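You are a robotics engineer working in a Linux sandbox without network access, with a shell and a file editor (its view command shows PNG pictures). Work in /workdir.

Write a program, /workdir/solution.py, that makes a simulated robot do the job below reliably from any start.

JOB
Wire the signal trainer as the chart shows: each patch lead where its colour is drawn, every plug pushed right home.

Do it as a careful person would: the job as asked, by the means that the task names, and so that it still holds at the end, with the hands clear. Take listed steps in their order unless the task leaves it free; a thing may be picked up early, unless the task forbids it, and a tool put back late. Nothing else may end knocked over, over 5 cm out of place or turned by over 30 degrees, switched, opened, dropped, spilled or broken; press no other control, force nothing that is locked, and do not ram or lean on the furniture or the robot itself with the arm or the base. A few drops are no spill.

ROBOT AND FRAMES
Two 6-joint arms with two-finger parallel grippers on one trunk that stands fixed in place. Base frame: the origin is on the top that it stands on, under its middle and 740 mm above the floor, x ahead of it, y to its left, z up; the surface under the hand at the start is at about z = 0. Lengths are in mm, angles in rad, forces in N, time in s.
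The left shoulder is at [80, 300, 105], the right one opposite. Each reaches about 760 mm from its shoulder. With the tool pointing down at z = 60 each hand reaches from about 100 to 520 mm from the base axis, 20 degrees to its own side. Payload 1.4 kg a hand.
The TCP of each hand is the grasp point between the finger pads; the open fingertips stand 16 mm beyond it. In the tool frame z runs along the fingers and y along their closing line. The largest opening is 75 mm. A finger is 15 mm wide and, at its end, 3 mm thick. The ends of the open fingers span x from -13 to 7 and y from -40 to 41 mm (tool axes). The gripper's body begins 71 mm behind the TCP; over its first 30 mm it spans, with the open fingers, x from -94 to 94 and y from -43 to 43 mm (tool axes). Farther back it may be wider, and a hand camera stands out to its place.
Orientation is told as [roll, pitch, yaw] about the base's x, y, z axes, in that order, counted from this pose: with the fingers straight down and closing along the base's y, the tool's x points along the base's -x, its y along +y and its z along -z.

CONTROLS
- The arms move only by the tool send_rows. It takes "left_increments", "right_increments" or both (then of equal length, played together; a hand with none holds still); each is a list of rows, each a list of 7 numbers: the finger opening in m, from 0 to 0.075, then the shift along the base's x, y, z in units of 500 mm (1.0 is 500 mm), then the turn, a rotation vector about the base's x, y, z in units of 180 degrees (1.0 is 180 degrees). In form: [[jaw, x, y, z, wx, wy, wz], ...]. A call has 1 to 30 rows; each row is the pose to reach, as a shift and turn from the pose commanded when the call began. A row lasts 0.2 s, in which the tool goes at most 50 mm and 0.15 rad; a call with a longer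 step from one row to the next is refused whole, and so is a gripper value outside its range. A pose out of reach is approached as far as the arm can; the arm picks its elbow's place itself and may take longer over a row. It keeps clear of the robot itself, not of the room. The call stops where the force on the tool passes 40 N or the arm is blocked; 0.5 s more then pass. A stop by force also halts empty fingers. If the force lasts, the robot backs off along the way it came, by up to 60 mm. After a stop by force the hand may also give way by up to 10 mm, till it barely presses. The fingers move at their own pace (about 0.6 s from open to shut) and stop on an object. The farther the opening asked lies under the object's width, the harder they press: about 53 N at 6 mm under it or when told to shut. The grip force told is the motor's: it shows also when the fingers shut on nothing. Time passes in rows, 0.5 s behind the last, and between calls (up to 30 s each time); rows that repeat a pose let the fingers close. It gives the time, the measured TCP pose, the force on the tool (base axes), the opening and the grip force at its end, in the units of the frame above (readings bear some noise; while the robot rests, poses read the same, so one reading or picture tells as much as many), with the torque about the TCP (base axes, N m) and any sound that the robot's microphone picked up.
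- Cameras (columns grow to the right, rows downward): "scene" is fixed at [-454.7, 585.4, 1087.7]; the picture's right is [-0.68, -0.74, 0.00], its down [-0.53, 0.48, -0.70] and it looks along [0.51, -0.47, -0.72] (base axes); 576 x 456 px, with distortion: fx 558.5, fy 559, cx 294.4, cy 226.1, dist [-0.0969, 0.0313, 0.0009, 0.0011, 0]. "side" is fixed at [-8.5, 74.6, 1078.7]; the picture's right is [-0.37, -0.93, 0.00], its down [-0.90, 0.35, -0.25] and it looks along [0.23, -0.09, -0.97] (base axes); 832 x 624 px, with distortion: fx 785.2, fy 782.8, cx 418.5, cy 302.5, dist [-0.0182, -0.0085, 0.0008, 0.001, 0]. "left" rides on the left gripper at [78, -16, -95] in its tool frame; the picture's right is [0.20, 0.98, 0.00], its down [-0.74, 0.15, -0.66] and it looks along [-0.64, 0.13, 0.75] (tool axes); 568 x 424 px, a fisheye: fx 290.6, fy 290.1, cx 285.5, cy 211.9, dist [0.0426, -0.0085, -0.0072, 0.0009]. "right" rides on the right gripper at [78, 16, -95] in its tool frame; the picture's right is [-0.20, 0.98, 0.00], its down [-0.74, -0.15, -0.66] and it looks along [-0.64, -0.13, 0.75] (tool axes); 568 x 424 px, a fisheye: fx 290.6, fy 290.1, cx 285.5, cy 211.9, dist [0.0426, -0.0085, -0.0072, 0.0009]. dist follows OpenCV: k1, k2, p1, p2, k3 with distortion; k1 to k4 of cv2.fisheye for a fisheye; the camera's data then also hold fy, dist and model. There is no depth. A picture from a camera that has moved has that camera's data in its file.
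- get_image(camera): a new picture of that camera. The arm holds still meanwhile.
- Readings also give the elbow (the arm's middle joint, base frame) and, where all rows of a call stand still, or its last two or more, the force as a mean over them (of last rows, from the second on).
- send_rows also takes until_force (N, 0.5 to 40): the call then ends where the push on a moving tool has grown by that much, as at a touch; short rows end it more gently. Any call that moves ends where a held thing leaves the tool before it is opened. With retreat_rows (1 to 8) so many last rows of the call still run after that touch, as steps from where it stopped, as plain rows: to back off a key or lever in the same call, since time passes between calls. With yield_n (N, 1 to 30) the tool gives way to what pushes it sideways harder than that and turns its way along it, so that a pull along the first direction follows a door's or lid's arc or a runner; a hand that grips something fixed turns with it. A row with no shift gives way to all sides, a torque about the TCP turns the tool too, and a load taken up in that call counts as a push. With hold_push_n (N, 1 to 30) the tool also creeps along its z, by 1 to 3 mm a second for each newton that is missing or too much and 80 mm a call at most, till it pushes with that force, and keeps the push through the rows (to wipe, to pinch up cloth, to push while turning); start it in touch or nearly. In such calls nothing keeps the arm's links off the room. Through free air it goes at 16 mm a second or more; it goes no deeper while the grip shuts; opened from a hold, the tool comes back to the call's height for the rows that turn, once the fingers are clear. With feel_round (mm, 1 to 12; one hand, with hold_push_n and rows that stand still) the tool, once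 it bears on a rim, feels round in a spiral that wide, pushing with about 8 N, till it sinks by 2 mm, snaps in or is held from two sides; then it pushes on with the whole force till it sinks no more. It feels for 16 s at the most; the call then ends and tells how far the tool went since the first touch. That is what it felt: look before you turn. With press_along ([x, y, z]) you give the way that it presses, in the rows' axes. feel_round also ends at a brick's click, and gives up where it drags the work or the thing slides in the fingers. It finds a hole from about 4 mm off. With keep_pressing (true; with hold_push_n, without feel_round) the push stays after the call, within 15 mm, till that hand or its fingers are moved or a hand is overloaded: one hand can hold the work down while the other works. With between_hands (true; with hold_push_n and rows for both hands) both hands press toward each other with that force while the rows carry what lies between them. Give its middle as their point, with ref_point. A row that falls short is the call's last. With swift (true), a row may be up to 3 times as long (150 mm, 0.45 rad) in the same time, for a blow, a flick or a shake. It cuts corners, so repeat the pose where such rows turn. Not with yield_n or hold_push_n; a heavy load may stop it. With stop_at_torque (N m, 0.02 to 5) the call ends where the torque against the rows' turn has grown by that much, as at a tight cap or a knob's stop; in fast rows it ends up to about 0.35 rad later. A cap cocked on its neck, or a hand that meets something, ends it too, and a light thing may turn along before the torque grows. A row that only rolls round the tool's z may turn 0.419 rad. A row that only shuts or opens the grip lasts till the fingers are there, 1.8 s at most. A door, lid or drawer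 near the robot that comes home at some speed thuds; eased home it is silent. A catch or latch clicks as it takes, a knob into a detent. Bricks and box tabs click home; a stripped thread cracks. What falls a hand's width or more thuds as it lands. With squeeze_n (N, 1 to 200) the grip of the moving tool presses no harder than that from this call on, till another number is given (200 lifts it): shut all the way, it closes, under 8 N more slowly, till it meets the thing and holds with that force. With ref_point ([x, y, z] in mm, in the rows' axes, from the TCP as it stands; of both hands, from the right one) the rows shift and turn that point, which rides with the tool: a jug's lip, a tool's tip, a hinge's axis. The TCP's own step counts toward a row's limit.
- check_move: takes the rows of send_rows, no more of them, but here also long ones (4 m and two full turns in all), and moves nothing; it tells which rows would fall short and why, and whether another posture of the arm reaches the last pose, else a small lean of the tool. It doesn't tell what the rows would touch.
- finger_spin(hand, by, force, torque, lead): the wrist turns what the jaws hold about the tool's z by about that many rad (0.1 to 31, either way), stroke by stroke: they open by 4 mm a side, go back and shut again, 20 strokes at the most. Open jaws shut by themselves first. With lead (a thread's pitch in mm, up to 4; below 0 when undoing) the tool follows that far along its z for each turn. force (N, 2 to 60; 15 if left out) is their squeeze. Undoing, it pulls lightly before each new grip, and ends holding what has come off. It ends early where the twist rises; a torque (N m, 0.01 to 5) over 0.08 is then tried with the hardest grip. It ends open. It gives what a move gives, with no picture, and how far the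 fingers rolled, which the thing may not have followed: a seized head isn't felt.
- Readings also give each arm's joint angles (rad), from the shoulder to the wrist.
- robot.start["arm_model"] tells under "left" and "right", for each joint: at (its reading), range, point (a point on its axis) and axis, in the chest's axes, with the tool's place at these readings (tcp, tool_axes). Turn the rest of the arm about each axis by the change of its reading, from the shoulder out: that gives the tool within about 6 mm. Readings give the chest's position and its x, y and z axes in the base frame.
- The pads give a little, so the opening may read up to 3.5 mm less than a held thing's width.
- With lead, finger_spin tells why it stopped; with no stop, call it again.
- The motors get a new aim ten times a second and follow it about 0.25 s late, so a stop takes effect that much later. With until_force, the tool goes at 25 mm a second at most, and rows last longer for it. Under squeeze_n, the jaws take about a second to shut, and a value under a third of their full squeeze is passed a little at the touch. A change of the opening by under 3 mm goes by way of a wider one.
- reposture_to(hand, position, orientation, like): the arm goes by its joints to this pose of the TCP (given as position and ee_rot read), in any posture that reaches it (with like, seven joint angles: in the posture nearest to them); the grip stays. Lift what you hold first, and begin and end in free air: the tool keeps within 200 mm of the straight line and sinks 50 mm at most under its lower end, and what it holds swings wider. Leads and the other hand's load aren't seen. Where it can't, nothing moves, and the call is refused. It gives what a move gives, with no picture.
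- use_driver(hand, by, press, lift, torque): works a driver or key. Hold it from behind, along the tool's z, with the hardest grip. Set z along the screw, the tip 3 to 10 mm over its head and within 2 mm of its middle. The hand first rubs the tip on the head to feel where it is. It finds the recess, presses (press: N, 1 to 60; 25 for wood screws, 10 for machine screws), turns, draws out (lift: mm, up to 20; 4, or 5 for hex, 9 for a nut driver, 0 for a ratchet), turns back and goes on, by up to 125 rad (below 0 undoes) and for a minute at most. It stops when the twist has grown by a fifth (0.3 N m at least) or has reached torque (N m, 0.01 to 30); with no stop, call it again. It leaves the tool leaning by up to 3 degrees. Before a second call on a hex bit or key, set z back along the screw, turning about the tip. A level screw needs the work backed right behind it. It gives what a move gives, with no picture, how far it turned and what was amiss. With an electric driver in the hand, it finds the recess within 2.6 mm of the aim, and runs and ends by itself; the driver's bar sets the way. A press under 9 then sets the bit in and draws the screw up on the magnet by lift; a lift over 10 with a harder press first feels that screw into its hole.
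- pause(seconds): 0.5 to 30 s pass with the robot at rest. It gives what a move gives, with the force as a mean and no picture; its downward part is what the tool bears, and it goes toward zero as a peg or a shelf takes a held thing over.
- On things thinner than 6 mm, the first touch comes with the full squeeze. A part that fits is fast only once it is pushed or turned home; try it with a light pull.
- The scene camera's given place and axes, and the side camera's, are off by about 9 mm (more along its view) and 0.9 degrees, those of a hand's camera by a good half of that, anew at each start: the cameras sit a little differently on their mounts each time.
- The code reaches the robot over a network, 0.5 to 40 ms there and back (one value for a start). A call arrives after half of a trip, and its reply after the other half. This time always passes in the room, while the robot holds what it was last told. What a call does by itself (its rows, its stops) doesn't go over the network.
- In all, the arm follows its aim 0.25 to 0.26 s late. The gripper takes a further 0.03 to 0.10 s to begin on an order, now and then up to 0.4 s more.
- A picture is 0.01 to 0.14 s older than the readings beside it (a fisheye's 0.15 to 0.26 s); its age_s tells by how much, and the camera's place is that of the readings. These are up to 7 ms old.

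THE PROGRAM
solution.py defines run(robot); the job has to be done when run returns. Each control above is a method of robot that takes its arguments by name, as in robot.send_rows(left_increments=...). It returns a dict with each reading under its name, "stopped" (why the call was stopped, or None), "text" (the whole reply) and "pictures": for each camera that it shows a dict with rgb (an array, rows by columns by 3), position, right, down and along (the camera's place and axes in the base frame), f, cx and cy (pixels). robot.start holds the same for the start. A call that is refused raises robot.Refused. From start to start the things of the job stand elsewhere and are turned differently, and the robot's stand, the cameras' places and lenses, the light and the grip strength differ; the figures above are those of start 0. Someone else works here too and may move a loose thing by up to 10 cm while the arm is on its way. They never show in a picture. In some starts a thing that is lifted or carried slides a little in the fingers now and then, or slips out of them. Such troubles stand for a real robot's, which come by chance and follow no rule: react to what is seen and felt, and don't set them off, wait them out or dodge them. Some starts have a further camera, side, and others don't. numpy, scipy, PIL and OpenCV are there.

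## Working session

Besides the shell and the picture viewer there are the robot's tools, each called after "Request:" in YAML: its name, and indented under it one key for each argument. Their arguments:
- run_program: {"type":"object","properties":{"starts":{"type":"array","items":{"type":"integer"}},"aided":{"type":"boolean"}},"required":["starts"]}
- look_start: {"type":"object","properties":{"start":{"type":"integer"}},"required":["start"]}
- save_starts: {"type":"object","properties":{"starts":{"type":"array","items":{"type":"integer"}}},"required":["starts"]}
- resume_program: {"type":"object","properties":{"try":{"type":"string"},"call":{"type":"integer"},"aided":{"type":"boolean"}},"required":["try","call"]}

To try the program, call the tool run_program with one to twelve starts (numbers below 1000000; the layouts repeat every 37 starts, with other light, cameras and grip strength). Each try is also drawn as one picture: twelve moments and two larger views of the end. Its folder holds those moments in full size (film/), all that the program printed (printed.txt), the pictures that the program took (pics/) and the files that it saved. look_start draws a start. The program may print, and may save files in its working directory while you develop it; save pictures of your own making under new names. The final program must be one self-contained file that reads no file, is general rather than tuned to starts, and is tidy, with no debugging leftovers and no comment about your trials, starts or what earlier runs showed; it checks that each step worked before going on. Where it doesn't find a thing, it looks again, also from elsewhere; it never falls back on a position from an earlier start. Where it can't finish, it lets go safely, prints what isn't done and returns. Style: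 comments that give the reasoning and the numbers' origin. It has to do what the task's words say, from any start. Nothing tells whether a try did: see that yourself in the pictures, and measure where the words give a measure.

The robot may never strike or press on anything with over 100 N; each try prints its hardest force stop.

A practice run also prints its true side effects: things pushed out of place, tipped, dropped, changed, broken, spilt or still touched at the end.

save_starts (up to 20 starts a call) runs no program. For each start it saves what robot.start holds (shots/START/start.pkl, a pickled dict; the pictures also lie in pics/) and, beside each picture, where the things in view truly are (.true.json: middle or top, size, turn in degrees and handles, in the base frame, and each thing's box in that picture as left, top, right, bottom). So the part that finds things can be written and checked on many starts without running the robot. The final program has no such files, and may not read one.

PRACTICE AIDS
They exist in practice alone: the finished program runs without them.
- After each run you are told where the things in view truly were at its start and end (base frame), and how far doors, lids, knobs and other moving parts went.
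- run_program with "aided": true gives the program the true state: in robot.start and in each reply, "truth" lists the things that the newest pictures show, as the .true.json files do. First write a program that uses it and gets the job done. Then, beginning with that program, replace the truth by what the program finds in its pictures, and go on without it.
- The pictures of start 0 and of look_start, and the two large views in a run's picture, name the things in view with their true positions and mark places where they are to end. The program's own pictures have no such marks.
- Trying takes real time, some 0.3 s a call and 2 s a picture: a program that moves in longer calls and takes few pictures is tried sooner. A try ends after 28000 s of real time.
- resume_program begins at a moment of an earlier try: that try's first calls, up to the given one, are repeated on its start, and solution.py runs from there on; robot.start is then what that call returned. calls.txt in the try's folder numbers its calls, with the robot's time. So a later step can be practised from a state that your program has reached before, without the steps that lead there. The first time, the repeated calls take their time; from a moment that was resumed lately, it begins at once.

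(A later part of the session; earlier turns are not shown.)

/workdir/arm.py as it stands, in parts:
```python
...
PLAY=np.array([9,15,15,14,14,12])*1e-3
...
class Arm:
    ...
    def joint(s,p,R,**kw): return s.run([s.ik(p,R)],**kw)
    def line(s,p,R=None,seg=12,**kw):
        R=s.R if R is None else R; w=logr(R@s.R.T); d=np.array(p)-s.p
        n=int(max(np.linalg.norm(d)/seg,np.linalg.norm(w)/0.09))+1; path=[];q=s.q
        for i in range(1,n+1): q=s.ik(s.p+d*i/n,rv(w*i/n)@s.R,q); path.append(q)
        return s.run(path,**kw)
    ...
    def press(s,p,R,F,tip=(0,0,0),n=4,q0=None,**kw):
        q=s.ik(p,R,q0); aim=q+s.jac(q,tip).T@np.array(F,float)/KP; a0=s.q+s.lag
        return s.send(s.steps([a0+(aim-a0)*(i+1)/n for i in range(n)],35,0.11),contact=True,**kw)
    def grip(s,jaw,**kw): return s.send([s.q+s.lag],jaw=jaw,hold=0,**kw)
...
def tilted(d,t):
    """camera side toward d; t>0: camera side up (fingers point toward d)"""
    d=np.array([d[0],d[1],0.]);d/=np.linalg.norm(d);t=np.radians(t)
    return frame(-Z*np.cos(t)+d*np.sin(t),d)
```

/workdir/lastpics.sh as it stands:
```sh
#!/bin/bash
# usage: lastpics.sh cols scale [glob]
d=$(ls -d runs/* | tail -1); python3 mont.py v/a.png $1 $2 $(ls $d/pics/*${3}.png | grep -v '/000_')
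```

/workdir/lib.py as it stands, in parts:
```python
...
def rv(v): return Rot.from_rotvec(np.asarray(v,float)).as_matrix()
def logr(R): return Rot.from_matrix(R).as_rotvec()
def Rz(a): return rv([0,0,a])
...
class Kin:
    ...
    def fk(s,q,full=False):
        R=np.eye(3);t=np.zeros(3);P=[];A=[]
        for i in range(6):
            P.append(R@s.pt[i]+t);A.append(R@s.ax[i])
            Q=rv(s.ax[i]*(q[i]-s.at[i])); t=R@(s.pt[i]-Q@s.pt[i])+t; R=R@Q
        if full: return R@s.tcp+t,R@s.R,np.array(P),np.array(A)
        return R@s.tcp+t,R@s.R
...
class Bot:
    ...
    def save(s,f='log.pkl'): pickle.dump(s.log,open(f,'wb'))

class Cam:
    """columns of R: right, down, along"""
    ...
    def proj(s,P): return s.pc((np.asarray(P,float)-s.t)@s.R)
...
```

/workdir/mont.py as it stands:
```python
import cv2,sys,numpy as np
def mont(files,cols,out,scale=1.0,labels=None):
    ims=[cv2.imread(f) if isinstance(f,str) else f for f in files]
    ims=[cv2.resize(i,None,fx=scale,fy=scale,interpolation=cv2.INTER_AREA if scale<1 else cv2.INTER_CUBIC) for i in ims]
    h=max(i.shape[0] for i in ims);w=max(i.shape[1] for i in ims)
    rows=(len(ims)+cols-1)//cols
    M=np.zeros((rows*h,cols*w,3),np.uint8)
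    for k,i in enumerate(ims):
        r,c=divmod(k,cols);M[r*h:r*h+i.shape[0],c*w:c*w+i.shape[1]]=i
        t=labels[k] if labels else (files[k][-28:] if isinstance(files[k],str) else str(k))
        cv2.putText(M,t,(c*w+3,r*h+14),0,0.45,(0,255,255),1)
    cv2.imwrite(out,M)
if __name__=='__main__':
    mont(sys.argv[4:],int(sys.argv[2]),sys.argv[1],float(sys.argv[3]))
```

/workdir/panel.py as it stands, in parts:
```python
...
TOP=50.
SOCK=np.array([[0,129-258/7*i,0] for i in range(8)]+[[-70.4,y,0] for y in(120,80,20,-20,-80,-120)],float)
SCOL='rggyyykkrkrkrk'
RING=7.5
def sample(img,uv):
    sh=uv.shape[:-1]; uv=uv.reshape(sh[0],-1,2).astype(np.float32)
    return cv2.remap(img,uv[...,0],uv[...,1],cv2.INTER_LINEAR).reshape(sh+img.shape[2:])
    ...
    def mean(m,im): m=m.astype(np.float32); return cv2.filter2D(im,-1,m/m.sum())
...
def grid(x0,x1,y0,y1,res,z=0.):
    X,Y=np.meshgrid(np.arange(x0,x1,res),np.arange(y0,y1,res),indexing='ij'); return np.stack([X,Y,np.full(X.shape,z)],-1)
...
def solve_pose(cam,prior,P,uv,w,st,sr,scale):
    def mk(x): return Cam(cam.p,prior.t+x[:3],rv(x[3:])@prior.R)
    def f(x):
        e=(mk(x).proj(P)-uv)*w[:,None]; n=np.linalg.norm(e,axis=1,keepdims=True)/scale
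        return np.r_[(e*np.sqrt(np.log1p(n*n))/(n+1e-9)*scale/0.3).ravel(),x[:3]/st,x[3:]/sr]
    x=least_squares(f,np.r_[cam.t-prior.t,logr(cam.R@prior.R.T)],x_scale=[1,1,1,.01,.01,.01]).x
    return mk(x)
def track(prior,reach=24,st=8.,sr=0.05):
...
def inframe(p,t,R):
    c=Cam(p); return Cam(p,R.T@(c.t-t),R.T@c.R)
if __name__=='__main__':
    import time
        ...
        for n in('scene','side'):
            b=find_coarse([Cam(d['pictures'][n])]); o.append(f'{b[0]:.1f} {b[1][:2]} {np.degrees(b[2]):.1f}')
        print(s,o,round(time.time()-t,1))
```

```bash
cd /workdir; cat > t6.py <<'E'
from arm import *
from panel import *
import sys,os
def obs(s):
    f=f'v/obs{s}.pkl'
    if os.path.exists(f): return pickle.load(open(f,'rb'))
    D=pickle.load(open(f'runs/010_start{s}/cal.pkl','rb')); t=D['t'];R=Rz(D['yaw']); O=[]
    for h,q,lag,p,Rt,w,pic in D['v']:
        c,o=track(inframe(pic,t,R),reach=50,st=30,sr=0.1)
        e=np.mean([np.linalg.norm(c.proj(SOCK[i])-v[0]) for i,v in o.items()]) if c else 9
        print(len(o),round(e,2),end=' | ')
        pic=dict(pic); pic.pop('rgb')
        if len(o)>=6 and e<0.3: O.append((h,q,lag,p,Rt,pic,o))
    st={k:v for k,v in D['start'].items() if k!='pictures'}
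    pickle.dump((t,D['yaw'],st,O),open(f,'wb')); print(); return t,D['yaw'],st,O
def grav(K,q):
    p,R,P,A=K.fk(q,True); m=[(1,1.5,(P[1]+P[2])/2),(2,1.0,(P[2]+P[3])/2),(3,.45,P[3]),(4,.4,P[4]),(5,.7,p+R@[-40,0,-110])]
    return np.array([sum(np.cross(A[i],c-P[i])[2]*-9.81e-3*w for j,w,c in m if j>=i) for i in range(6)])
def fit(s,use,verbose=True):
    t,yaw,st,O=obs(s); hs=sorted({o[0] for o in O}); Ks={h:Kin(st,h) for h in hs}; NP=30
    pre=[]
    for h,q,lag,p,Rt,pic,o in O:
        pp,RR,P,A=Ks[h].fk(q,True); pre.append((P,A,grav(Ks[h],q),np.clip(lag/PLAY,-1,1),Cam(pic),Rt,p))
    sig=np.r_[[.03]*6,[5]*3,[.01]*3,[.01]*6,[.005]*6,[3]*3,[.01]*3]*np.r_[[1]*12,[use[0]]*6,[use[1]]*6,[use[2]]*6]+1e-9
    def cams(x):
        T=t+x[:3];Rp=Rz(yaw+x[3]);out=[]
        for (h,*_),(P,A,g,sg,c,Rt,p) in zip(O,pre):
            y=x[5+NP*hs.index(h):][:NP]*sig; dq=y[:6]+y[12:18]*g-y[18:24]*sg
            ct=c.t+Rt@y[6:9];cR=rv(Rt@y[9:12])@c.R
            for i in range(5,-1,-1): Q=rv(A[i]*dq[i]); ct=P[i]+Q@(ct-P[i]); cR=Q@cR
            Q=rv(y[27:30]); ct=P[0]+Q@(ct-P[0])+y[24:27];cR=Q@cR
            out.append(Cam(c.p,Rp.T@(ct-T),Rp.T@cR))
        return out
    def f(x):
        r=[(c.proj(SOCK[list(o[6])]*(1+x[4]))-np.array([v[0] for v in o[6].values()])).ravel()/2 for c,o in zip(cams(x),O)]
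        return np.concatenate(r+[x[5:]])
    r=least_squares(f,np.zeros(5+NP*len(hs)),x_scale=np.r_[10,10,10,.03,.01,np.ones(NP*len(hs))]);x=r.x
    E=[]
    for c,o,pr in zip(cams(x),O,pre):
        ct=solve_pose(c,c,SOCK[list(o[6])]*(1+x[4]),np.array([v[0] for v in o[6].values()]),np.ones(len(o[6])),30,.1,1)
        l=pr[4].R.T@(pr[6]-pr[4].t); E.append(np.r_[ct.t+ct.R@l-c.t-c.R@l,np.degrees(logr(ct.R@c.R.T))])
    print('start',s,use,'n',len(O),'px',round(2*np.sqrt(np.mean(r.fun[:-NP*len(hs)]**2)),2),'T',t+x[:3],'scale',round(x[4],4),'tcp rms',np.std(E,0))
    if verbose:
      for i,h in enumerate(hs):
        y=x[5+NP*i:][:NP]*sig; print('  ',h,'off',(y[:6]*1e3).round(),'mount',y[6:9].round(1),(y[9:12]*1e3).round(),'sag',(y[12:18]*1e3).round(1),'bl',(y[18:24]*1e3).round(1),'base',y[24:27].round(1),(y[27:]*1e3).round())
if __name__=='__main__':
  for s in(0,1,7,13):
    fit(s,(0,0,0),False); fit(s,(1,0,0),False);fit(s,(1,1,0)); fit(s,(1,1,1),False)
E
python3 t6.py
```

```text
7 0.04 | 11 0.06 | 9 0.05 | 9 0.06 | 13 0.07 | 10 0.06 | 7 0.06 | 12 0.08 | 14 0.09 | 12 0.1 | 13 0.05 | 12 0.04 | 14 0.05 | 8 0.05 | 6 0.07 | 9 0.04 | 11 0.06 | 14 0.09 | 12 0.05 | 13 0.05 | 9 0.04 | 10 0.04 | 6 0.04 | 6 0.04 | 12 0.05 | 12 0.06 | 13 0.04 | 11 0.08 | 10 0.04 | 12 0.07 | 9 0.08 | 9 0.07 | 
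start 0 (0, 0, 0) n 32 px 0.99 T [371.52 -51.43  51.34] scale -0.0383 tcp rms [1.09 1.02 0.75 0.41 0.36 0.28]
start 0 (1, 0, 0) n 32 px 0.92 T [373.14 -52.18  48.31] scale -0.0366 tcp rms [1.04 0.87 1.08 0.37 0.35 0.22]
start 0 (1, 1, 0) n 32 px 0.45 T [371.37 -51.4   48.45] scale -0.0455 tcp rms [0.55 0.51 0.49 0.19 0.22 0.12]
   left off [ 30.  16. -19. -55.  17. -28.] mount [ 0.5 -2.2 -2.2] [-7. -3.  4.] sag [-0.  -0.2  0.2  5.7 -2.2  0.2] bl [ 3.1 -0.8 -0.4  1.3  2.5  1.9] base [ 0.  0. -0.] [-0.  0.  0.]
   right off [-12.   8.  -5. -22.  39.  19.] mount [-4.3  3.3  4.1] [-1. -1.  0.] sag [-0.  -0.5  1.5  3.7  3.6 -0. ] bl [ 2.7 -0.1  0.   0.8  3.   1.1] base [ 0. -0.  0.] [-0.  0. -0.]
start 0 (1, 1, 1) n 32 px 0.38 T [370.3  -50.45  51.27] scale -0.0491 tcp rms [0.29 0.35 0.38 0.1  0.1  0.07]
8 0.07 | 9 0.06 | 8 0.04 | 6 0.07 | 7 0.06 | 10 0.07 | 6 0.08 | 10 0.06 | 11 0.08 | 13 0.09 | 10 0.05 | 13 0.05 | 9 0.06 | 11 0.04 | 7 0.09 | 8 0.04 | 8 0.08 | 12 0.07 | 14 0.07 | 14 0.07 | 8 0.08 | 10 0.06 | 5 0.04 | 8 0.06 | 11 0.05 | 11 0.05 | 12 0.07 | 12 0.08 | 13 0.08 | 11 0.08 | 9 0.06 | 9 0.1 | 
start 1 (0, 0, 0) n 31 px 1.06 T [409.38 -51.63  55.33] scale -0.0515 tcp rms [0.66 0.84 0.81 0.31 0.26 0.19]
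start 1 (1, 0, 0) n 31 px 0.99 T [409.41 -53.68  55.12] scale -0.053 tcp rms [0.55 0.8  0.77 0.27 0.22 0.19]
start 1 (1, 1, 0) n 31 px 0.59 T [409.28 -51.22  51.76] scale -0.0574 tcp rms [0.52 0.52 0.52 0.2  0.27 0.16]
   left off [ 18.  -2. -13.  18.  46.  20.] mount [ 0.2 -0.8 -0.5] [ 6.  2. -2.] sag [ 0.   0.7  3.2 13.1 -8.3 -0.1] bl [2.8 1.5 0.9 1.6 4.8 0.5] base [ 0. -0. -0.] [-0.  0.  0.]
   right off [ 12. -17.   6.   7.  19.  39.] mount [-5.2  0.1 -3.3] [ 3. -2.  4.] sag [-0.   1.8  1.4  4.6 -0.7 -0. ] bl [ 2.7  2.5  0.9  0.7  3.3 -0.2] base [0. 0. 0.] [ 0. -0.  0.]
start 1 (1, 1, 1) n 31 px 0.51 T [410.66 -51.43  52.15] scale -0.0549 tcp rms [0.38 0.4  0.33 0.13 0.15 0.13]
6 0.08 | 12 0.1 | 8 0.05 | 8 0.06 | 8 0.1 | 13 0.05 | 10 0.06 | 11 0.05 | 6 0.07 | 8 0.09 | 9 0.04 | 10 0.07 | 10 0.07 | 10 0.06 | 8 0.04 | 10 0.05 | 
start 7 (0, 0, 0) n 16 px 0.74 T [ 382.41 -335.4    51.28] scale -0.0441 tcp rms [0.58 0.65 0.67 0.16 0.2  0.15]
start 7 (1, 0, 0) n 16 px 0.64 T [ 382.03 -335.22   51.85] scale -0.0457 tcp rms [0.47 0.65 0.56 0.16 0.19 0.16]
start 7 (1, 1, 0) n 16 px 0.32 T [ 382.44 -335.95   54.61] scale -0.0499 tcp rms [0.25 0.35 0.45 0.18 0.1  0.08]
   right off [ -0. -10.  -7.  38.  12.  16.] mount [-2.7  5.9 -0.8] [ 1. -1. -2.] sag [ 0.   0.8  2.3 12.5 -0.5 -0. ] bl [2.8 2.  0.9 1.5 1.5 0.3] base [-0.  0. -0.] [-0. -0. -0.]
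start 7 (1, 1, 1) n 16 px 0.31 T [ 382.43 -335.93   54.32] scale -0.05 tcp rms [0.24 0.32 0.5  0.15 0.09 0.08]
7 0.08 | 10 0.08 | 9 0.08 | 9 0.06 | 9 0.06 | 11 0.08 | 12 0.06 | 11 0.07 | 12 0.06 | 11 0.06 | 6 0.05 | 6 0.04 | 10 0.06 | 11 0.06 | 12 0.07 | 10 0.06 | 
start 13 (0, 0, 0) n 16 px 0.65 T [ 393.71 -399.28   49.44] scale -0.0517 tcp rms [0.62 0.42 0.69 0.16 0.26 0.16]
start 13 (1, 0, 0) n 16 px 0.48 T [ 392.44 -398.74   50.37] scale -0.0552 tcp rms [0.81 0.38 0.55 0.15 0.31 0.16]
start 13 (1, 1, 0) n 16 px 0.36 T [ 393.97 -399.21   50.59] scale -0.0523 tcp rms [0.56 0.38 0.57 0.17 0.21 0.09]
   right off [  0. -13.  -2. -38. -12.  58.] mount [ 7.4 -0.6 -8.7] [ 1. -1.  7.] sag [-0.   1.4  1.7  7.3  0.7  0.1] bl [ 1.8  1.  -0.   0.9  1.9  0.2] base [-0.  0.  0.] [ 0. -0. -0.]
start 13 (1, 1, 1) n 16 px 0.35 T [ 394.07 -399.25   51.29] scale -0.052 tcp rms [0.54 0.37 0.46 0.16 0.2  0.1 ]
```

```bash
cd /workdir; sed -i 's/^RING=7.5/RING=7.1/; s|^SOCK=.*|SOCK=np.array([[0,122.5-35*i,0] for i in range(8)]+[[-66.9,y,0] for y in(114,76,19,-19,-76,-114)],float)|; s/^TOP=50./TOP=51./' panel.py
cat >> arm.py <<'E'
def grav(K,q):
    p,R,P,A=K.fk(q,True); m=[(1,1.5,(P[1]+P[2])/2),(2,1.0,(P[2]+P[3])/2),(3,.45,P[3]),(4,.4,P[4]),(5,.7,p+R@[-40,0,-110])]
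    return np.array([sum(np.cross(A[i],c-P[i])[2]*-9.81e-3*w for j,w,c in m if j>=i) for i in range(6)])
class CArm(Arm):
    def __init__(s,bot,h,off,sag):
        s.off=np.array(off)*1e-3;s.sag=np.array(sag)*1e-3; super().__init__(bot,h)
    def dq(s,q): return s.off+s.sag*grav(s.K,q)
    def read(s,r):
        super().read(r); s.p,s.R=s.K.fk(s.q+s.dq(s.q))
    def ik(s,p,R,q0=None):
        q=s.q if q0 is None else q0
        for _ in range(2):
            d=s.dq(q); q,e,m=s.K.ik(np.array(p,float),R,q+d); q=q-d
        if e>1: print('   IK err',round(e,1),q)
        return q
E
cat > solution.py <<'E'
import os,sys
sys.path.insert(0,'/workdir')
from arm import *
T=np.array([371.4,-51.4,50]);RT=Rz(np.radians(1.9))
def plugs(b,A,tag):
    r=b.r.get_image(camera=A.h)
    t=min((t for t in r['truth'] if 'plug' in t['name']),key=lambda t:np.linalg.norm(A.p-t['centre']))
    print(tag,(RT.T@(A.p-T)).round(),'tooltilt',round(np.degrees(np.arcsin(A.R[2,0]))),'F',A.F,'w',A.w,A.r[A.h+'_finger_force'],(RT.T@(t['centre']-T)).round(),t['tilt'],t['foot_top_z'],'inhand',(A.R.T@(t['centre']-A.p)).round())
def trial(b,A,c,d,s,a,edge,n,t0,t1):
    d=np.array(d)/np.linalg.norm(d); c=np.array(c)-4.5*d
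    R=tilted(s*d,s*a); g=np.array([0,0,11.]) if s>0 else np.array([3,0,11.])
    p=c-R@g
    A.joint(p+[0,0,90],R,jaw=30); A.line(p+[0,0,20],R); A.line(p+[0,0,12],R)
    A.line(p-[0,0,10],R,until_force=5,step=4); print('touch',A.p-p)
    A.grip(0,squeeze_n=6)
    A.line(A.p+[0,0,45]); plugs(b,A,'lift')
    E=T+RT@edge-[0,0,9]; n=RT@n
    def at(i,t,L):
        R=tilted(s*n,-s*t); i=np.radians(i); return E-L*(n*np.cos(i)-Z*np.sin(i))-R@g,R
    i0=a+t0
    p,R=at(i0,t0,30); A.line(p-n*20+[0,0,10],R); A.line(p-n*6,R); plugs(b,A,'near')
    for i in np.linspace(i0,100,6):
        p,R=at(i,t0+(t1-t0)*(i-i0)/(100-i0),29); A.press(p,R,n*2,n=3); plugs(b,A,f'arc {i:.0f}')
    A.press(A.p-n*10,A.R,[0,0,0]); A.line(A.p+[0,0,45]); plugs(b,A,'up')
def run(robot):
    b=Bot(robot); A=CArm(b,'right',[-12,8,-5,-22,39,19],[0,-.5,1.5,3.7,3.6,0]); L=CArm(b,'left',[30,16,-19,-55,17,-28],[0,-.2,.2,5.7,-2.2,0])
    trial(b,A,[339,-294,6],[-.33,.94,0],1,30,[-35,-143.5,0],[0,1,0],12,0)
    trial(b,L,[323,168,6],[.25,-.97,0],-1,35,[-35,143.5,0],[0,-1,0],8,0)
    b.pic('side');b.save()
E
```

```text
(no output)
```

Request:
run_program:
  starts: [0]
  aided: true

```text
start 0: the program ran to its end; ended at 54 s after 51 calls; force stops 0; side effects: yellow patch a is still touched; white patch a is still touched; picture: runs/011_start0/film.png
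truly, at the start (base frame, mm): red patch lead middle [176.0, 173.0, 3.0]; red banana plug middle [140.0, 76.0, 6.0], turned -105.0 degrees; red banana plug middle [179.0, 69.0, 6.0], turned -107.0 degrees; green patch lead middle [174.0, -263.0, 3.0]; green banana plug middle [128.0, -171.0, 6.0], turned -65.0 degrees; green banana plug middle [166.0, -160.0, 6.0], turned -74.0 degrees; yellow patch lead middle [316.0, 271.0, 3.0]; yellow banana plug middle [323.0, 168.0, 6.0], turned -59.0 degrees; yellow banana plug middle [362.0, 178.0, 6.0], turned -78.0 degrees; white patch lead middle [393.0, -386.0, 4.0]; white banana plug middle [339.0, -294.0, 6.0], turned -90.0 degrees; white banana plug middle [378.0, -286.0, 6.0], turned 125.0 degrees; blue patch lead middle [456.0, 305.0, 3.0]; blue banana plug middle [407.0, 214.0, 6.0], turned -110.0 degrees; blue banana plug middle [445.0, 202.0, 6.0], turned -102.0 degrees; black patch lead middle [447.0, -365.0, 4.0]
truly, at the end (base frame, mm): red patch lead middle [176.0, 173.0, 3.0]; red banana plug middle [140.0, 76.0, 6.0], turned -105.0 degrees; red banana plug middle [179.0, 69.0, 6.0], turned -107.0 degrees; green patch lead middle [174.0, -263.0, 3.0]; green banana plug middle [128.0, -171.0, 6.0], turned -65.0 degrees; green banana plug middle [166.0, -160.0, 6.0], turned -74.0 degrees; yellow patch lead middle [293.0, 192.0, 92.0]; yellow banana plug middle [322.0, 110.0, 92.0], turned 93.0 degrees; yellow banana plug middle [376.0, 172.0, 9.0], turned -126.0 degrees; white patch lead middle [330.0, -288.0, 62.0]; white banana plug middle [336.0, -192.0, 117.0], turned 91.0 degrees; white banana plug middle [415.0, -231.0, 6.0], turned -37.0 degrees; blue patch lead middle [456.0, 305.0, 3.0];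 blue banana plug middle [407.0, 214.0, 6.0], turned -110.0 degrees; blue banana plug middle [445.0, 202.0, 6.0], turned -102.0 degrees; black patch lead middle [369.0, -315.0, 13.0]
   stop: stopped in row 7 (right hand): the force on the tool changed by as much as was asked; the 
touch [-1.23  0.65  0.15]
lift [ -39. -250.    8.] tooltilt 31 F [-0.5  0.  -4.2] w 11.4 17.4 [ -42. -242.   -2.] 91 [42.0, 55.0] inhand [ 2. -1. 13.]
near [ -32. -169.   23.] tooltilt -12 F [-0.1 -1.9  2.4] w 11.4 17.5 [ -38. -170.   18.] 48 [46.0, 89.0] inhand [ 0. -6.  5.]
arc 42 [ -34. -162.   23.] tooltilt -11 F [ 1.  -1.  -0.2] w 11.4 17.4 [ -40. -162.   17.] 49 [45.0, 88.0] inhand [ 0. -5.  6.]
arc 54 [ -35. -156.   23.] tooltilt -9 F [2.7 0.  0.5] w 11.4 17.0 [ -42. -155.   17.] 51 [46.0, 88.0] inhand [ 1. -6.  6.]
arc 65 [ -37. -150.   25.] tooltilt -6 F [ 1.9  1.3 -2.2] w 11.4 17.5 [ -43. -148.   18.] 53 [48.0, 88.0] inhand [ 3. -7.  7.]
arc 77 [ -38. -145.   26.] tooltilt -4 F [ 2.4  3.1 -0.4] w 11.4 17.1 [ -44. -143.   19.] 56 [49.0, 88.0] inhand [ 2. -6.  7.]
arc 88 [ -36. -139.   28.] tooltilt -1 F [4.2 2.5 1.3] w 11.4 17.3 [ -42. -136.   21.] 58 [53.0, 90.0] inhand [ 2. -6.  7.]
arc 100 [ -33. -133.   30.] tooltilt 1 F [5.8 2.7 1. ] w 11.4 17.1 [ -41. -130.   23.] 60 [55.0, 90.0] inhand [ 2. -7.  7.]
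up [ -33. -142.   73.] tooltilt 1 F [-0.4  0.9 -3.9] w 11.4 17.1 [ -40. -139.   66.] 60 [98.0, 134.0] inhand [ 3. -7.  7.]
   stop: stopped in row 7 (left hand): the force on the tool changed by as much as was asked; the c
touch [ 0.52  0.93 -0.77]
lift [-44. 231.  10.] tooltilt -35 F [-0.2  0.  -4.1] w 11.4 7.2 [-53. 218.   0.] 90 [44.0, 56.0] inhand [ -3. -11.  14.]
near [-35. 172.  22.] tooltilt 9 F [-4.4  5.6 -1.5] w 11.4 7.6 [-47. 174.   2.] 46 [30.0, 74.0] inhand [ -2. -11.  20.]
arc 43 [-36. 168.  24.] tooltilt 9 F [-5.1  9.6 -2. ] w 11.4 6.9 [-47. 172.   4.] 41 [30.0, 77.0] inhand [  0. -11.  20.]
arc 54 [-35. 167.  25.] tooltilt 9 F [-3.1  7.3 -2. ] w 11.4 7.7 [-46. 171.   4.] 39 [31.0, 78.0] inhand [  1. -10.  21.]
arc 66 [-36. 164.  28.] tooltilt 8 F [-2.5  5.8 -1.2] w 11.4 7.3 [-46. 170.   6.] 33 [31.0, 80.0] inhand [  3. -10.  22.]
arc 77 [-35. 160.  29.] tooltilt 7 F [-1.8  6.  -1.8] w 11.4 7.4 [-46. 168.   7.] 28 [31.0, 82.0] inhand [  5. -10.  23.]
arc 89 [-36. 156.  28.] tooltilt 6 F [ 1.8  4.6 -1.5] w 11.7 8.0 [-46. 165.   5.] 20 [29.0, 81.0] inhand [  7. -10.  24.]
arc 100 [-35. 153.  28.] tooltilt 5 F [-1.6  6.2 -1.7] w 11.4 7.5 [-45. 163.   4.] 15 [28.0, 80.0] inhand [  8. -10.  25.]
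up [-32. 156.  65.] tooltilt 6 F [-1.2 -1.  -3.9] w 11.4 7.1 [-44. 163.  42.] 12 [66.0, 118.0] inhand [  4. -12.  24.]
```

```bash
cd /workdir; ./lastpics.sh 6 0.56 't'
```

```text
(no output)
```

View /workdir/v/a.png

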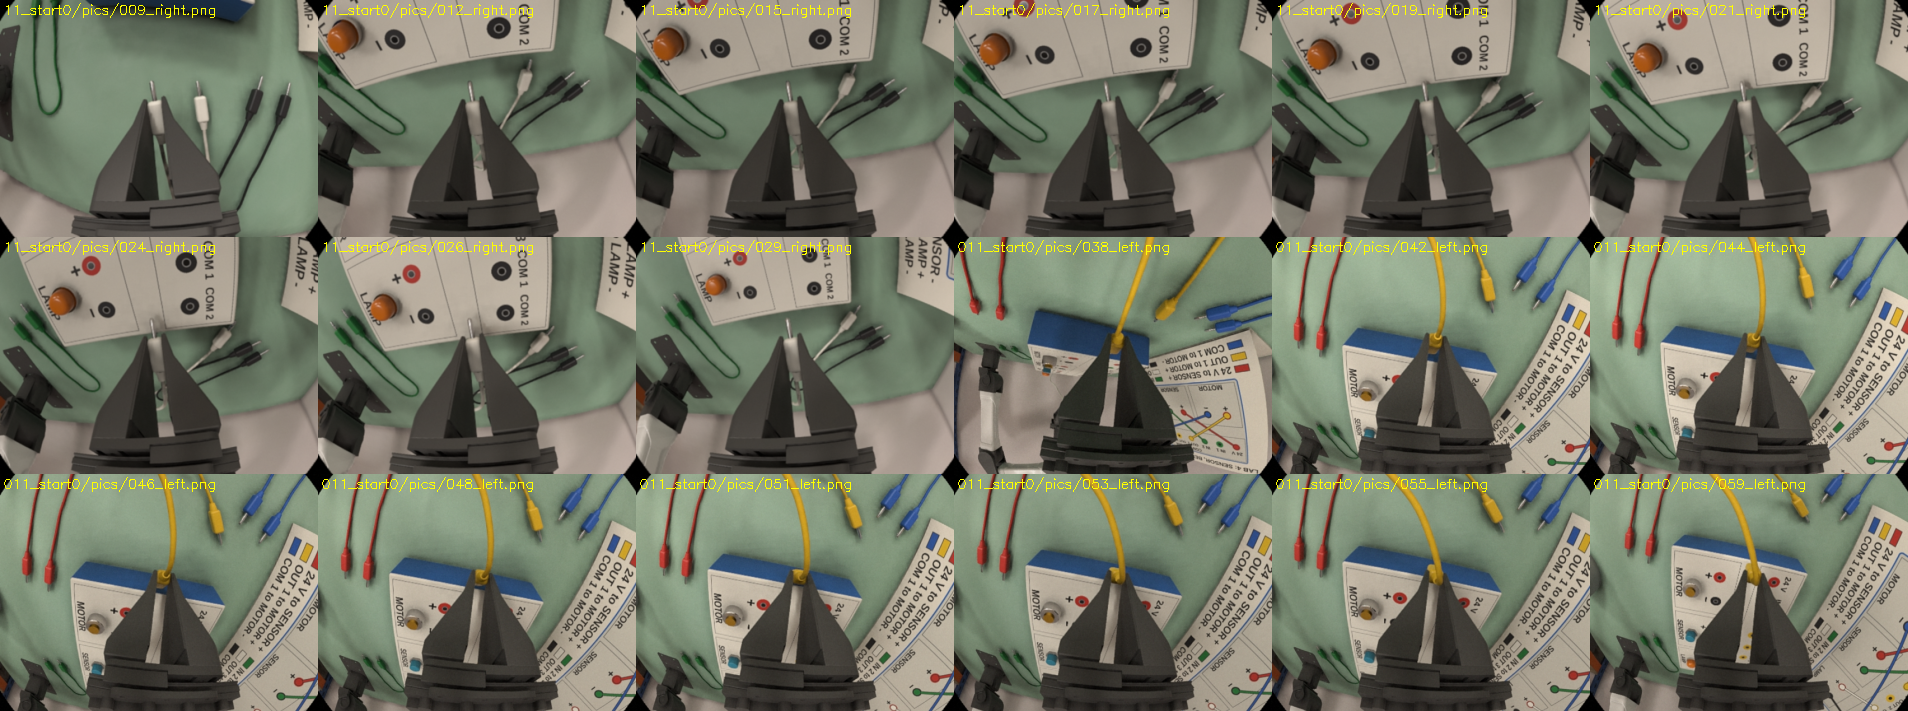

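```bash
cd /workdir; cat > t7.py <<'E'
from arm import *
from panel import *
from mont import mont
import json
D=pickle.load(open('runs/010_start0/cal.pkl','rb')); T=np.array([371.4,-51.4,50]);RT=Rz(np.radians(1.9))
tr=[np.array(t['centre']) for t in json.load(open('shots/0/pics/000_side.true.json'))['things'] if 'plug' in t['name']]
# panel pose in the true frame from the plugs: click-free check by ortho pictures in the panel frame
ims=[]
for k in(2,9,14,17,24,30):
    h,q,lag,p,Rt,w,pic=D['v'][k]; c,o=track(inframe(pic,T,RT),reach=40,st=30,sr=.1)
    G=grid(-280,140,-330,330,1.2,6-TOP); im=sample(c.rgb,c.proj(G)).copy()
    for t in tr:
        l=RT.T@(t-T); cv2.circle(im,(int((l[1]+330)/1.2),int((l[0]+280)/1.2)),2,(255,0,255),-1)
    ims.append(im[::-1,::-1,::-1])
mont(ims,3,'v/a.png',1.15)
E
python3 t7.py
```

```text
(no output)
```

View /workdir/v/a.png

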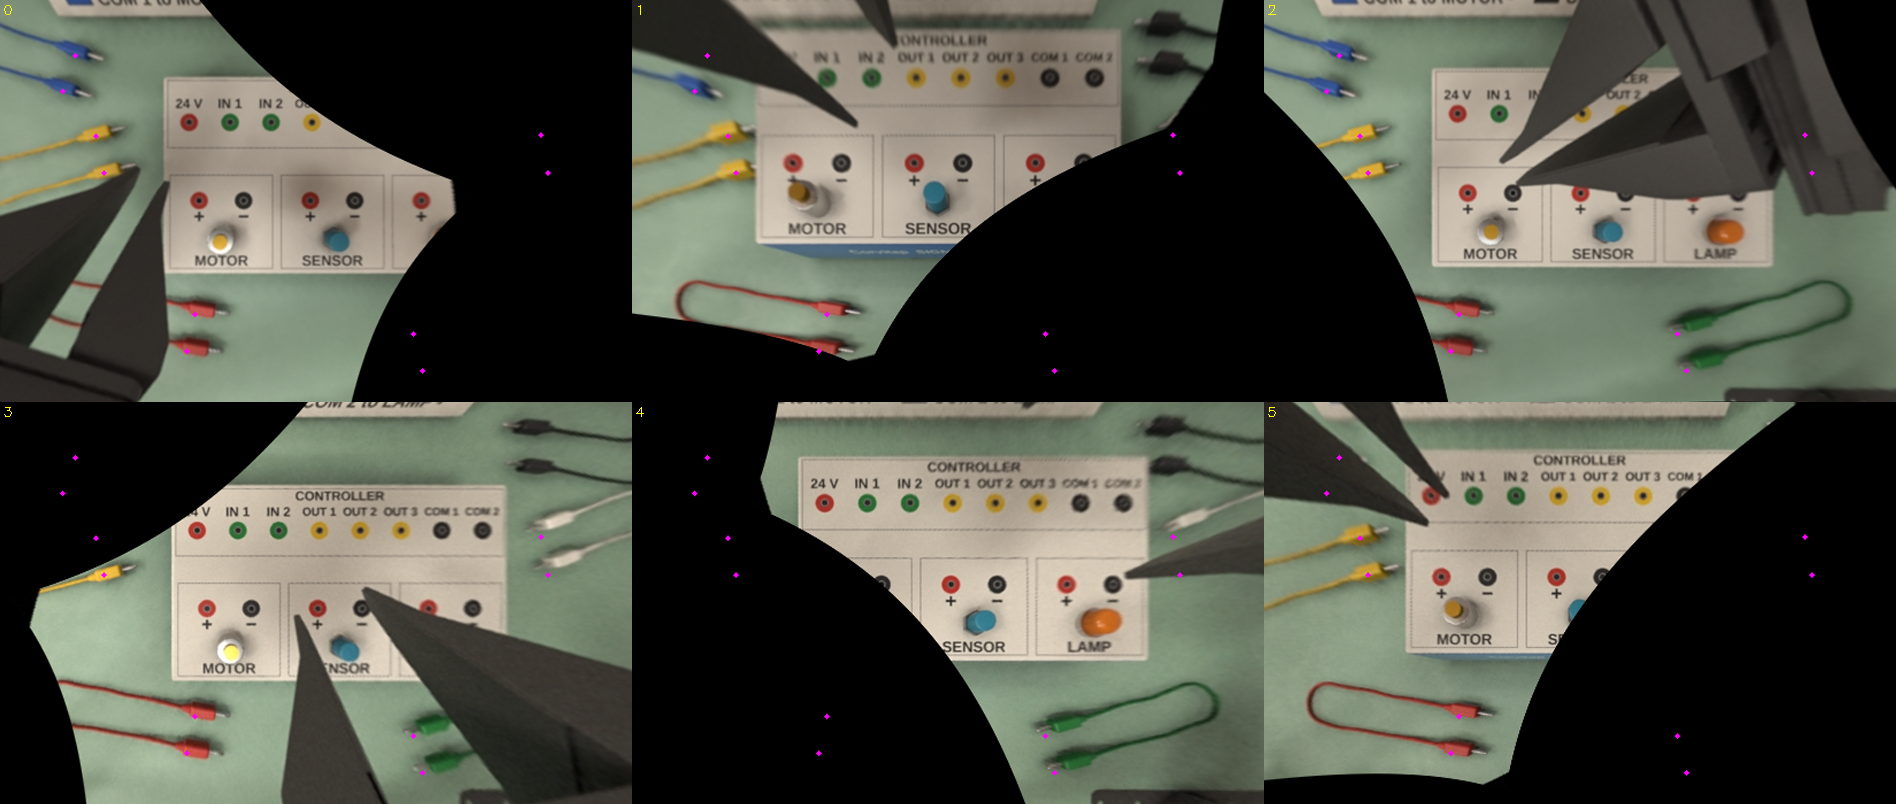

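```bash
cd /workdir; ls; wc -l *.py; cat lib.py
```

```text
__pycache__
arm.py
ba.py
lastpics.sh
lib.py
mont.py
panel.py
pics
runs
shots
solution.py
start0
t1.py
t2.py
t3.py
t4.py
t5.py
t6.py
t7.py
v
   79 arm.py
   47 ba.py
   87 lib.py
   14 mont.py
   96 panel.py
   29 solution.py
    8 t1.py
   10 t2.py
    7 t3.py
    8 t4.py
   15 t5.py
   48 t6.py
   15 t7.py
  463 total
import numpy as np, cv2, pickle, os
from scipy.spatial.transform import Rotation as Rot
np.set_printoptions(precision=2,suppress=True,linewidth=160)
DOWN=np.diag([-1.,1.,-1.])
def rv(v): return Rot.from_rotvec(np.asarray(v,float)).as_matrix()
def logr(R): return Rot.from_matrix(R).as_rotvec()
def Rz(a): return rv([0,0,a])
def Ry(a): return rv([0,a,0])
def Rx(a): return rv([a,0,0])
def pose(r,h): return np.array(r[h+'_position'],float), Rot.from_euler('xyz',r[h+'_ee_rot']).as_matrix()@DOWN
class Kin:
    def __init__(s,start,h):
        m=start['arm_model'][h]; k=[0,1,3,4,5,6]; c=np.array(start['chest position'])
        s.at=np.array(m['at'])[k]; s.rng=np.array(m['range'])[k]; s.pt=np.array(m['point'])[k]+c
        s.ax=np.array(m['axis'])[k]; s.ax/=np.linalg.norm(s.ax,axis=1)[:,None]
        s.tcp=np.array(m['tcp'])+c; s.R=Rot.from_matrix(np.array(m['tool_axes']).T).as_matrix(); s.k=k
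    def fk(s,q,full=False):
        R=np.eye(3);t=np.zeros(3);P=[];A=[]
        for i in range(6):
            P.append(R@s.pt[i]+t);A.append(R@s.ax[i])
            Q=rv(s.ax[i]*(q[i]-s.at[i])); t=R@(s.pt[i]-Q@s.pt[i])+t; R=R@Q
        if full: return R@s.tcp+t,R@s.R,np.array(P),np.array(A)
        return R@s.tcp+t,R@s.R
    def ik(s,p,R,q0=None):
        q=np.array(s.at if q0 is None else q0,float)
        for _ in range(60):
            pp,RR,P,A=s.fk(q,True)
            e=np.r_[p-pp,200*logr(R@RR.T)]
            if np.abs(e).max()<0.05: break
            J=np.vstack([np.cross(A,pp-P).T,200*A.T])
            d=np.linalg.solve(J.T@J+25*np.eye(6),J.T@e); d*=min(1,0.4/np.abs(d).max())
            q=np.clip(q+d,s.rng[:,0],s.rng[:,1])
        return q,np.linalg.norm(e),np.minimum(q-s.rng[:,0],s.rng[:,1]-q).min()
class Bot:
    def __init__(s,robot):
        s.r=robot; s.last=robot.start; s.jaw={h:s.last[h+'_width']/1000 for h in('left','right')}; s.n=0; s.log=[]
    def pose(s,h): return pose(s.last,h)
    def rel(s,h,d=(0,0,0),w=(0,0,0),jaw=None,step=40,astep=0.13,hold=0,**kw):
        d=np.array(d,float);w=np.array(w,float)
        if jaw is not None: s.jaw[h]=jaw/1000
        n=max(1,int(np.ceil(max(np.linalg.norm(d)/step,np.linalg.norm(w)/astep))))
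        rows=[[s.jaw[h],*(d*k/n/500),*(w*k/n/np.pi)] for k in list(range(1,n+1))+[n]*hold]
        s.last=s.r.send_rows(**{h+'_increments':[[float(x) for x in r] for r in rows]},**kw)
        if s.last['stopped']: print('  stopped:',s.last['stopped'])
        return s.last
    def to(s,h,p,R,**kw):
        p0,R0=s.pose(h); return s.rel(h,np.array(p)-p0,logr(R@R0.T),**kw)
    def show(s,h,tag=''):
        r=s.last; print(tag,'t',r['time'],r[h+'_position'],r[h+'_ee_rot'],'F',r[h+'_force'],'w',r[h+'_width'],r[h+'_finger_force'],'q',r[h+'_joint angles'])
    def pic(s,c,tag=''):
        r=s.r.get_image(camera=c); p=r['pictures'][c]
        s.log.append((tag,c,{k:v for k,v in r.items() if k not in('pictures','text')},p,{k:v for k,v in s.last.items() if k not in('pictures','text')}))
        return p
    def save(s,f='log.pkl'): pickle.dump(s.log,open(f,'wb'))

class Cam:
    """columns of R: right, down, along"""
    def __init__(s,p,t=None,R=None):
        s.p=p; s.rgb=p.get('rgb'); s.t=np.array(p['position'],float) if t is None else t
        s.R=Rot.from_matrix(np.array([p['right'],p['down'],p['along']]).T).as_matrix() if R is None else R
        s.K=np.array([[p['f'],0,p['cx']],[0,p.get('fy',p['f']),p['cy']],[0,0,1.]]); s.D=np.array(p.get('dist',[0]*5),float); s.fish=p.get('model')=='fisheye'
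    def pc(s,c):
        x,y,z=c[...,0],c[...,1],c[...,2]
        if s.fish:
            r=np.hypot(x,y)+1e-9; th=np.arctan2(r,z); t2=th*th; k=s.D
            m=th*(1+t2*(k[0]+t2*(k[1]+t2*(k[2]+t2*k[3]))))/r; u,v=x*m,y*m
        else:
            x=x/z;y=y/z;r2=x*x+y*y;k1,k2,p1,p2,k3=s.D; m=1+r2*(k1+r2*(k2+r2*k3))
            u=x*m+2*p1*x*y+p2*(r2+2*x*x); v=y*m+p1*(r2+2*y*y)+2*p2*x*y
        return np.stack([u*s.K[0,0]+s.K[0,2],v*s.K[1,1]+s.K[1,2]],-1)
    def proj(s,P): return s.pc((np.asarray(P,float)-s.t)@s.R)
    def rayc(s,uv):
        uv=np.asarray(uv,float); a=uv.reshape(-1,1,2)
        if s.fish:
            x=(a[:,0,0]-s.K[0,2])/s.K[0,0];y=(a[:,0,1]-s.K[1,2])/s.K[1,1];d=np.hypot(x,y)+1e-9;th=d.copy();k=s.D
            for _ in range(8): t2=th*th; th=d/(1+t2*(k[0]+t2*(k[1]+t2*(k[2]+t2*k[3]))))
            r=np.stack([x/d*np.sin(th),y/d*np.sin(th),np.cos(th)],-1)
        else:
            n=cv2.undistortPoints(a,s.K,s.D)[:,0]; r=np.c_[n,np.ones(len(n))]; r/=np.linalg.norm(r,axis=1)[:,None]
        return r.reshape(uv.shape[:-1]+(3,))
    def ray(s,uv): return s.rayc(uv)@s.R.T
    def onz(s,uv,z):
        r=s.ray(uv); return s.t+r*((z-s.t[2])/r[...,2:3])
    def ortho(s,x0,x1,y0,y1,z,res=1.0,T=None):
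        X,Y=np.meshgrid(np.arange(x1,x0,-res),np.arange(y1,y0,-res),indexing='ij'); P=np.stack([X,Y,np.full_like(X,z,dtype=float)],-1)
        if T is not None: P=P@T[1].T+T[0]
        uv=s.proj(P).astype(np.float32); return cv2.remap(s.rgb,uv[...,0],uv[...,1],cv2.INTER_CUBIC)
```

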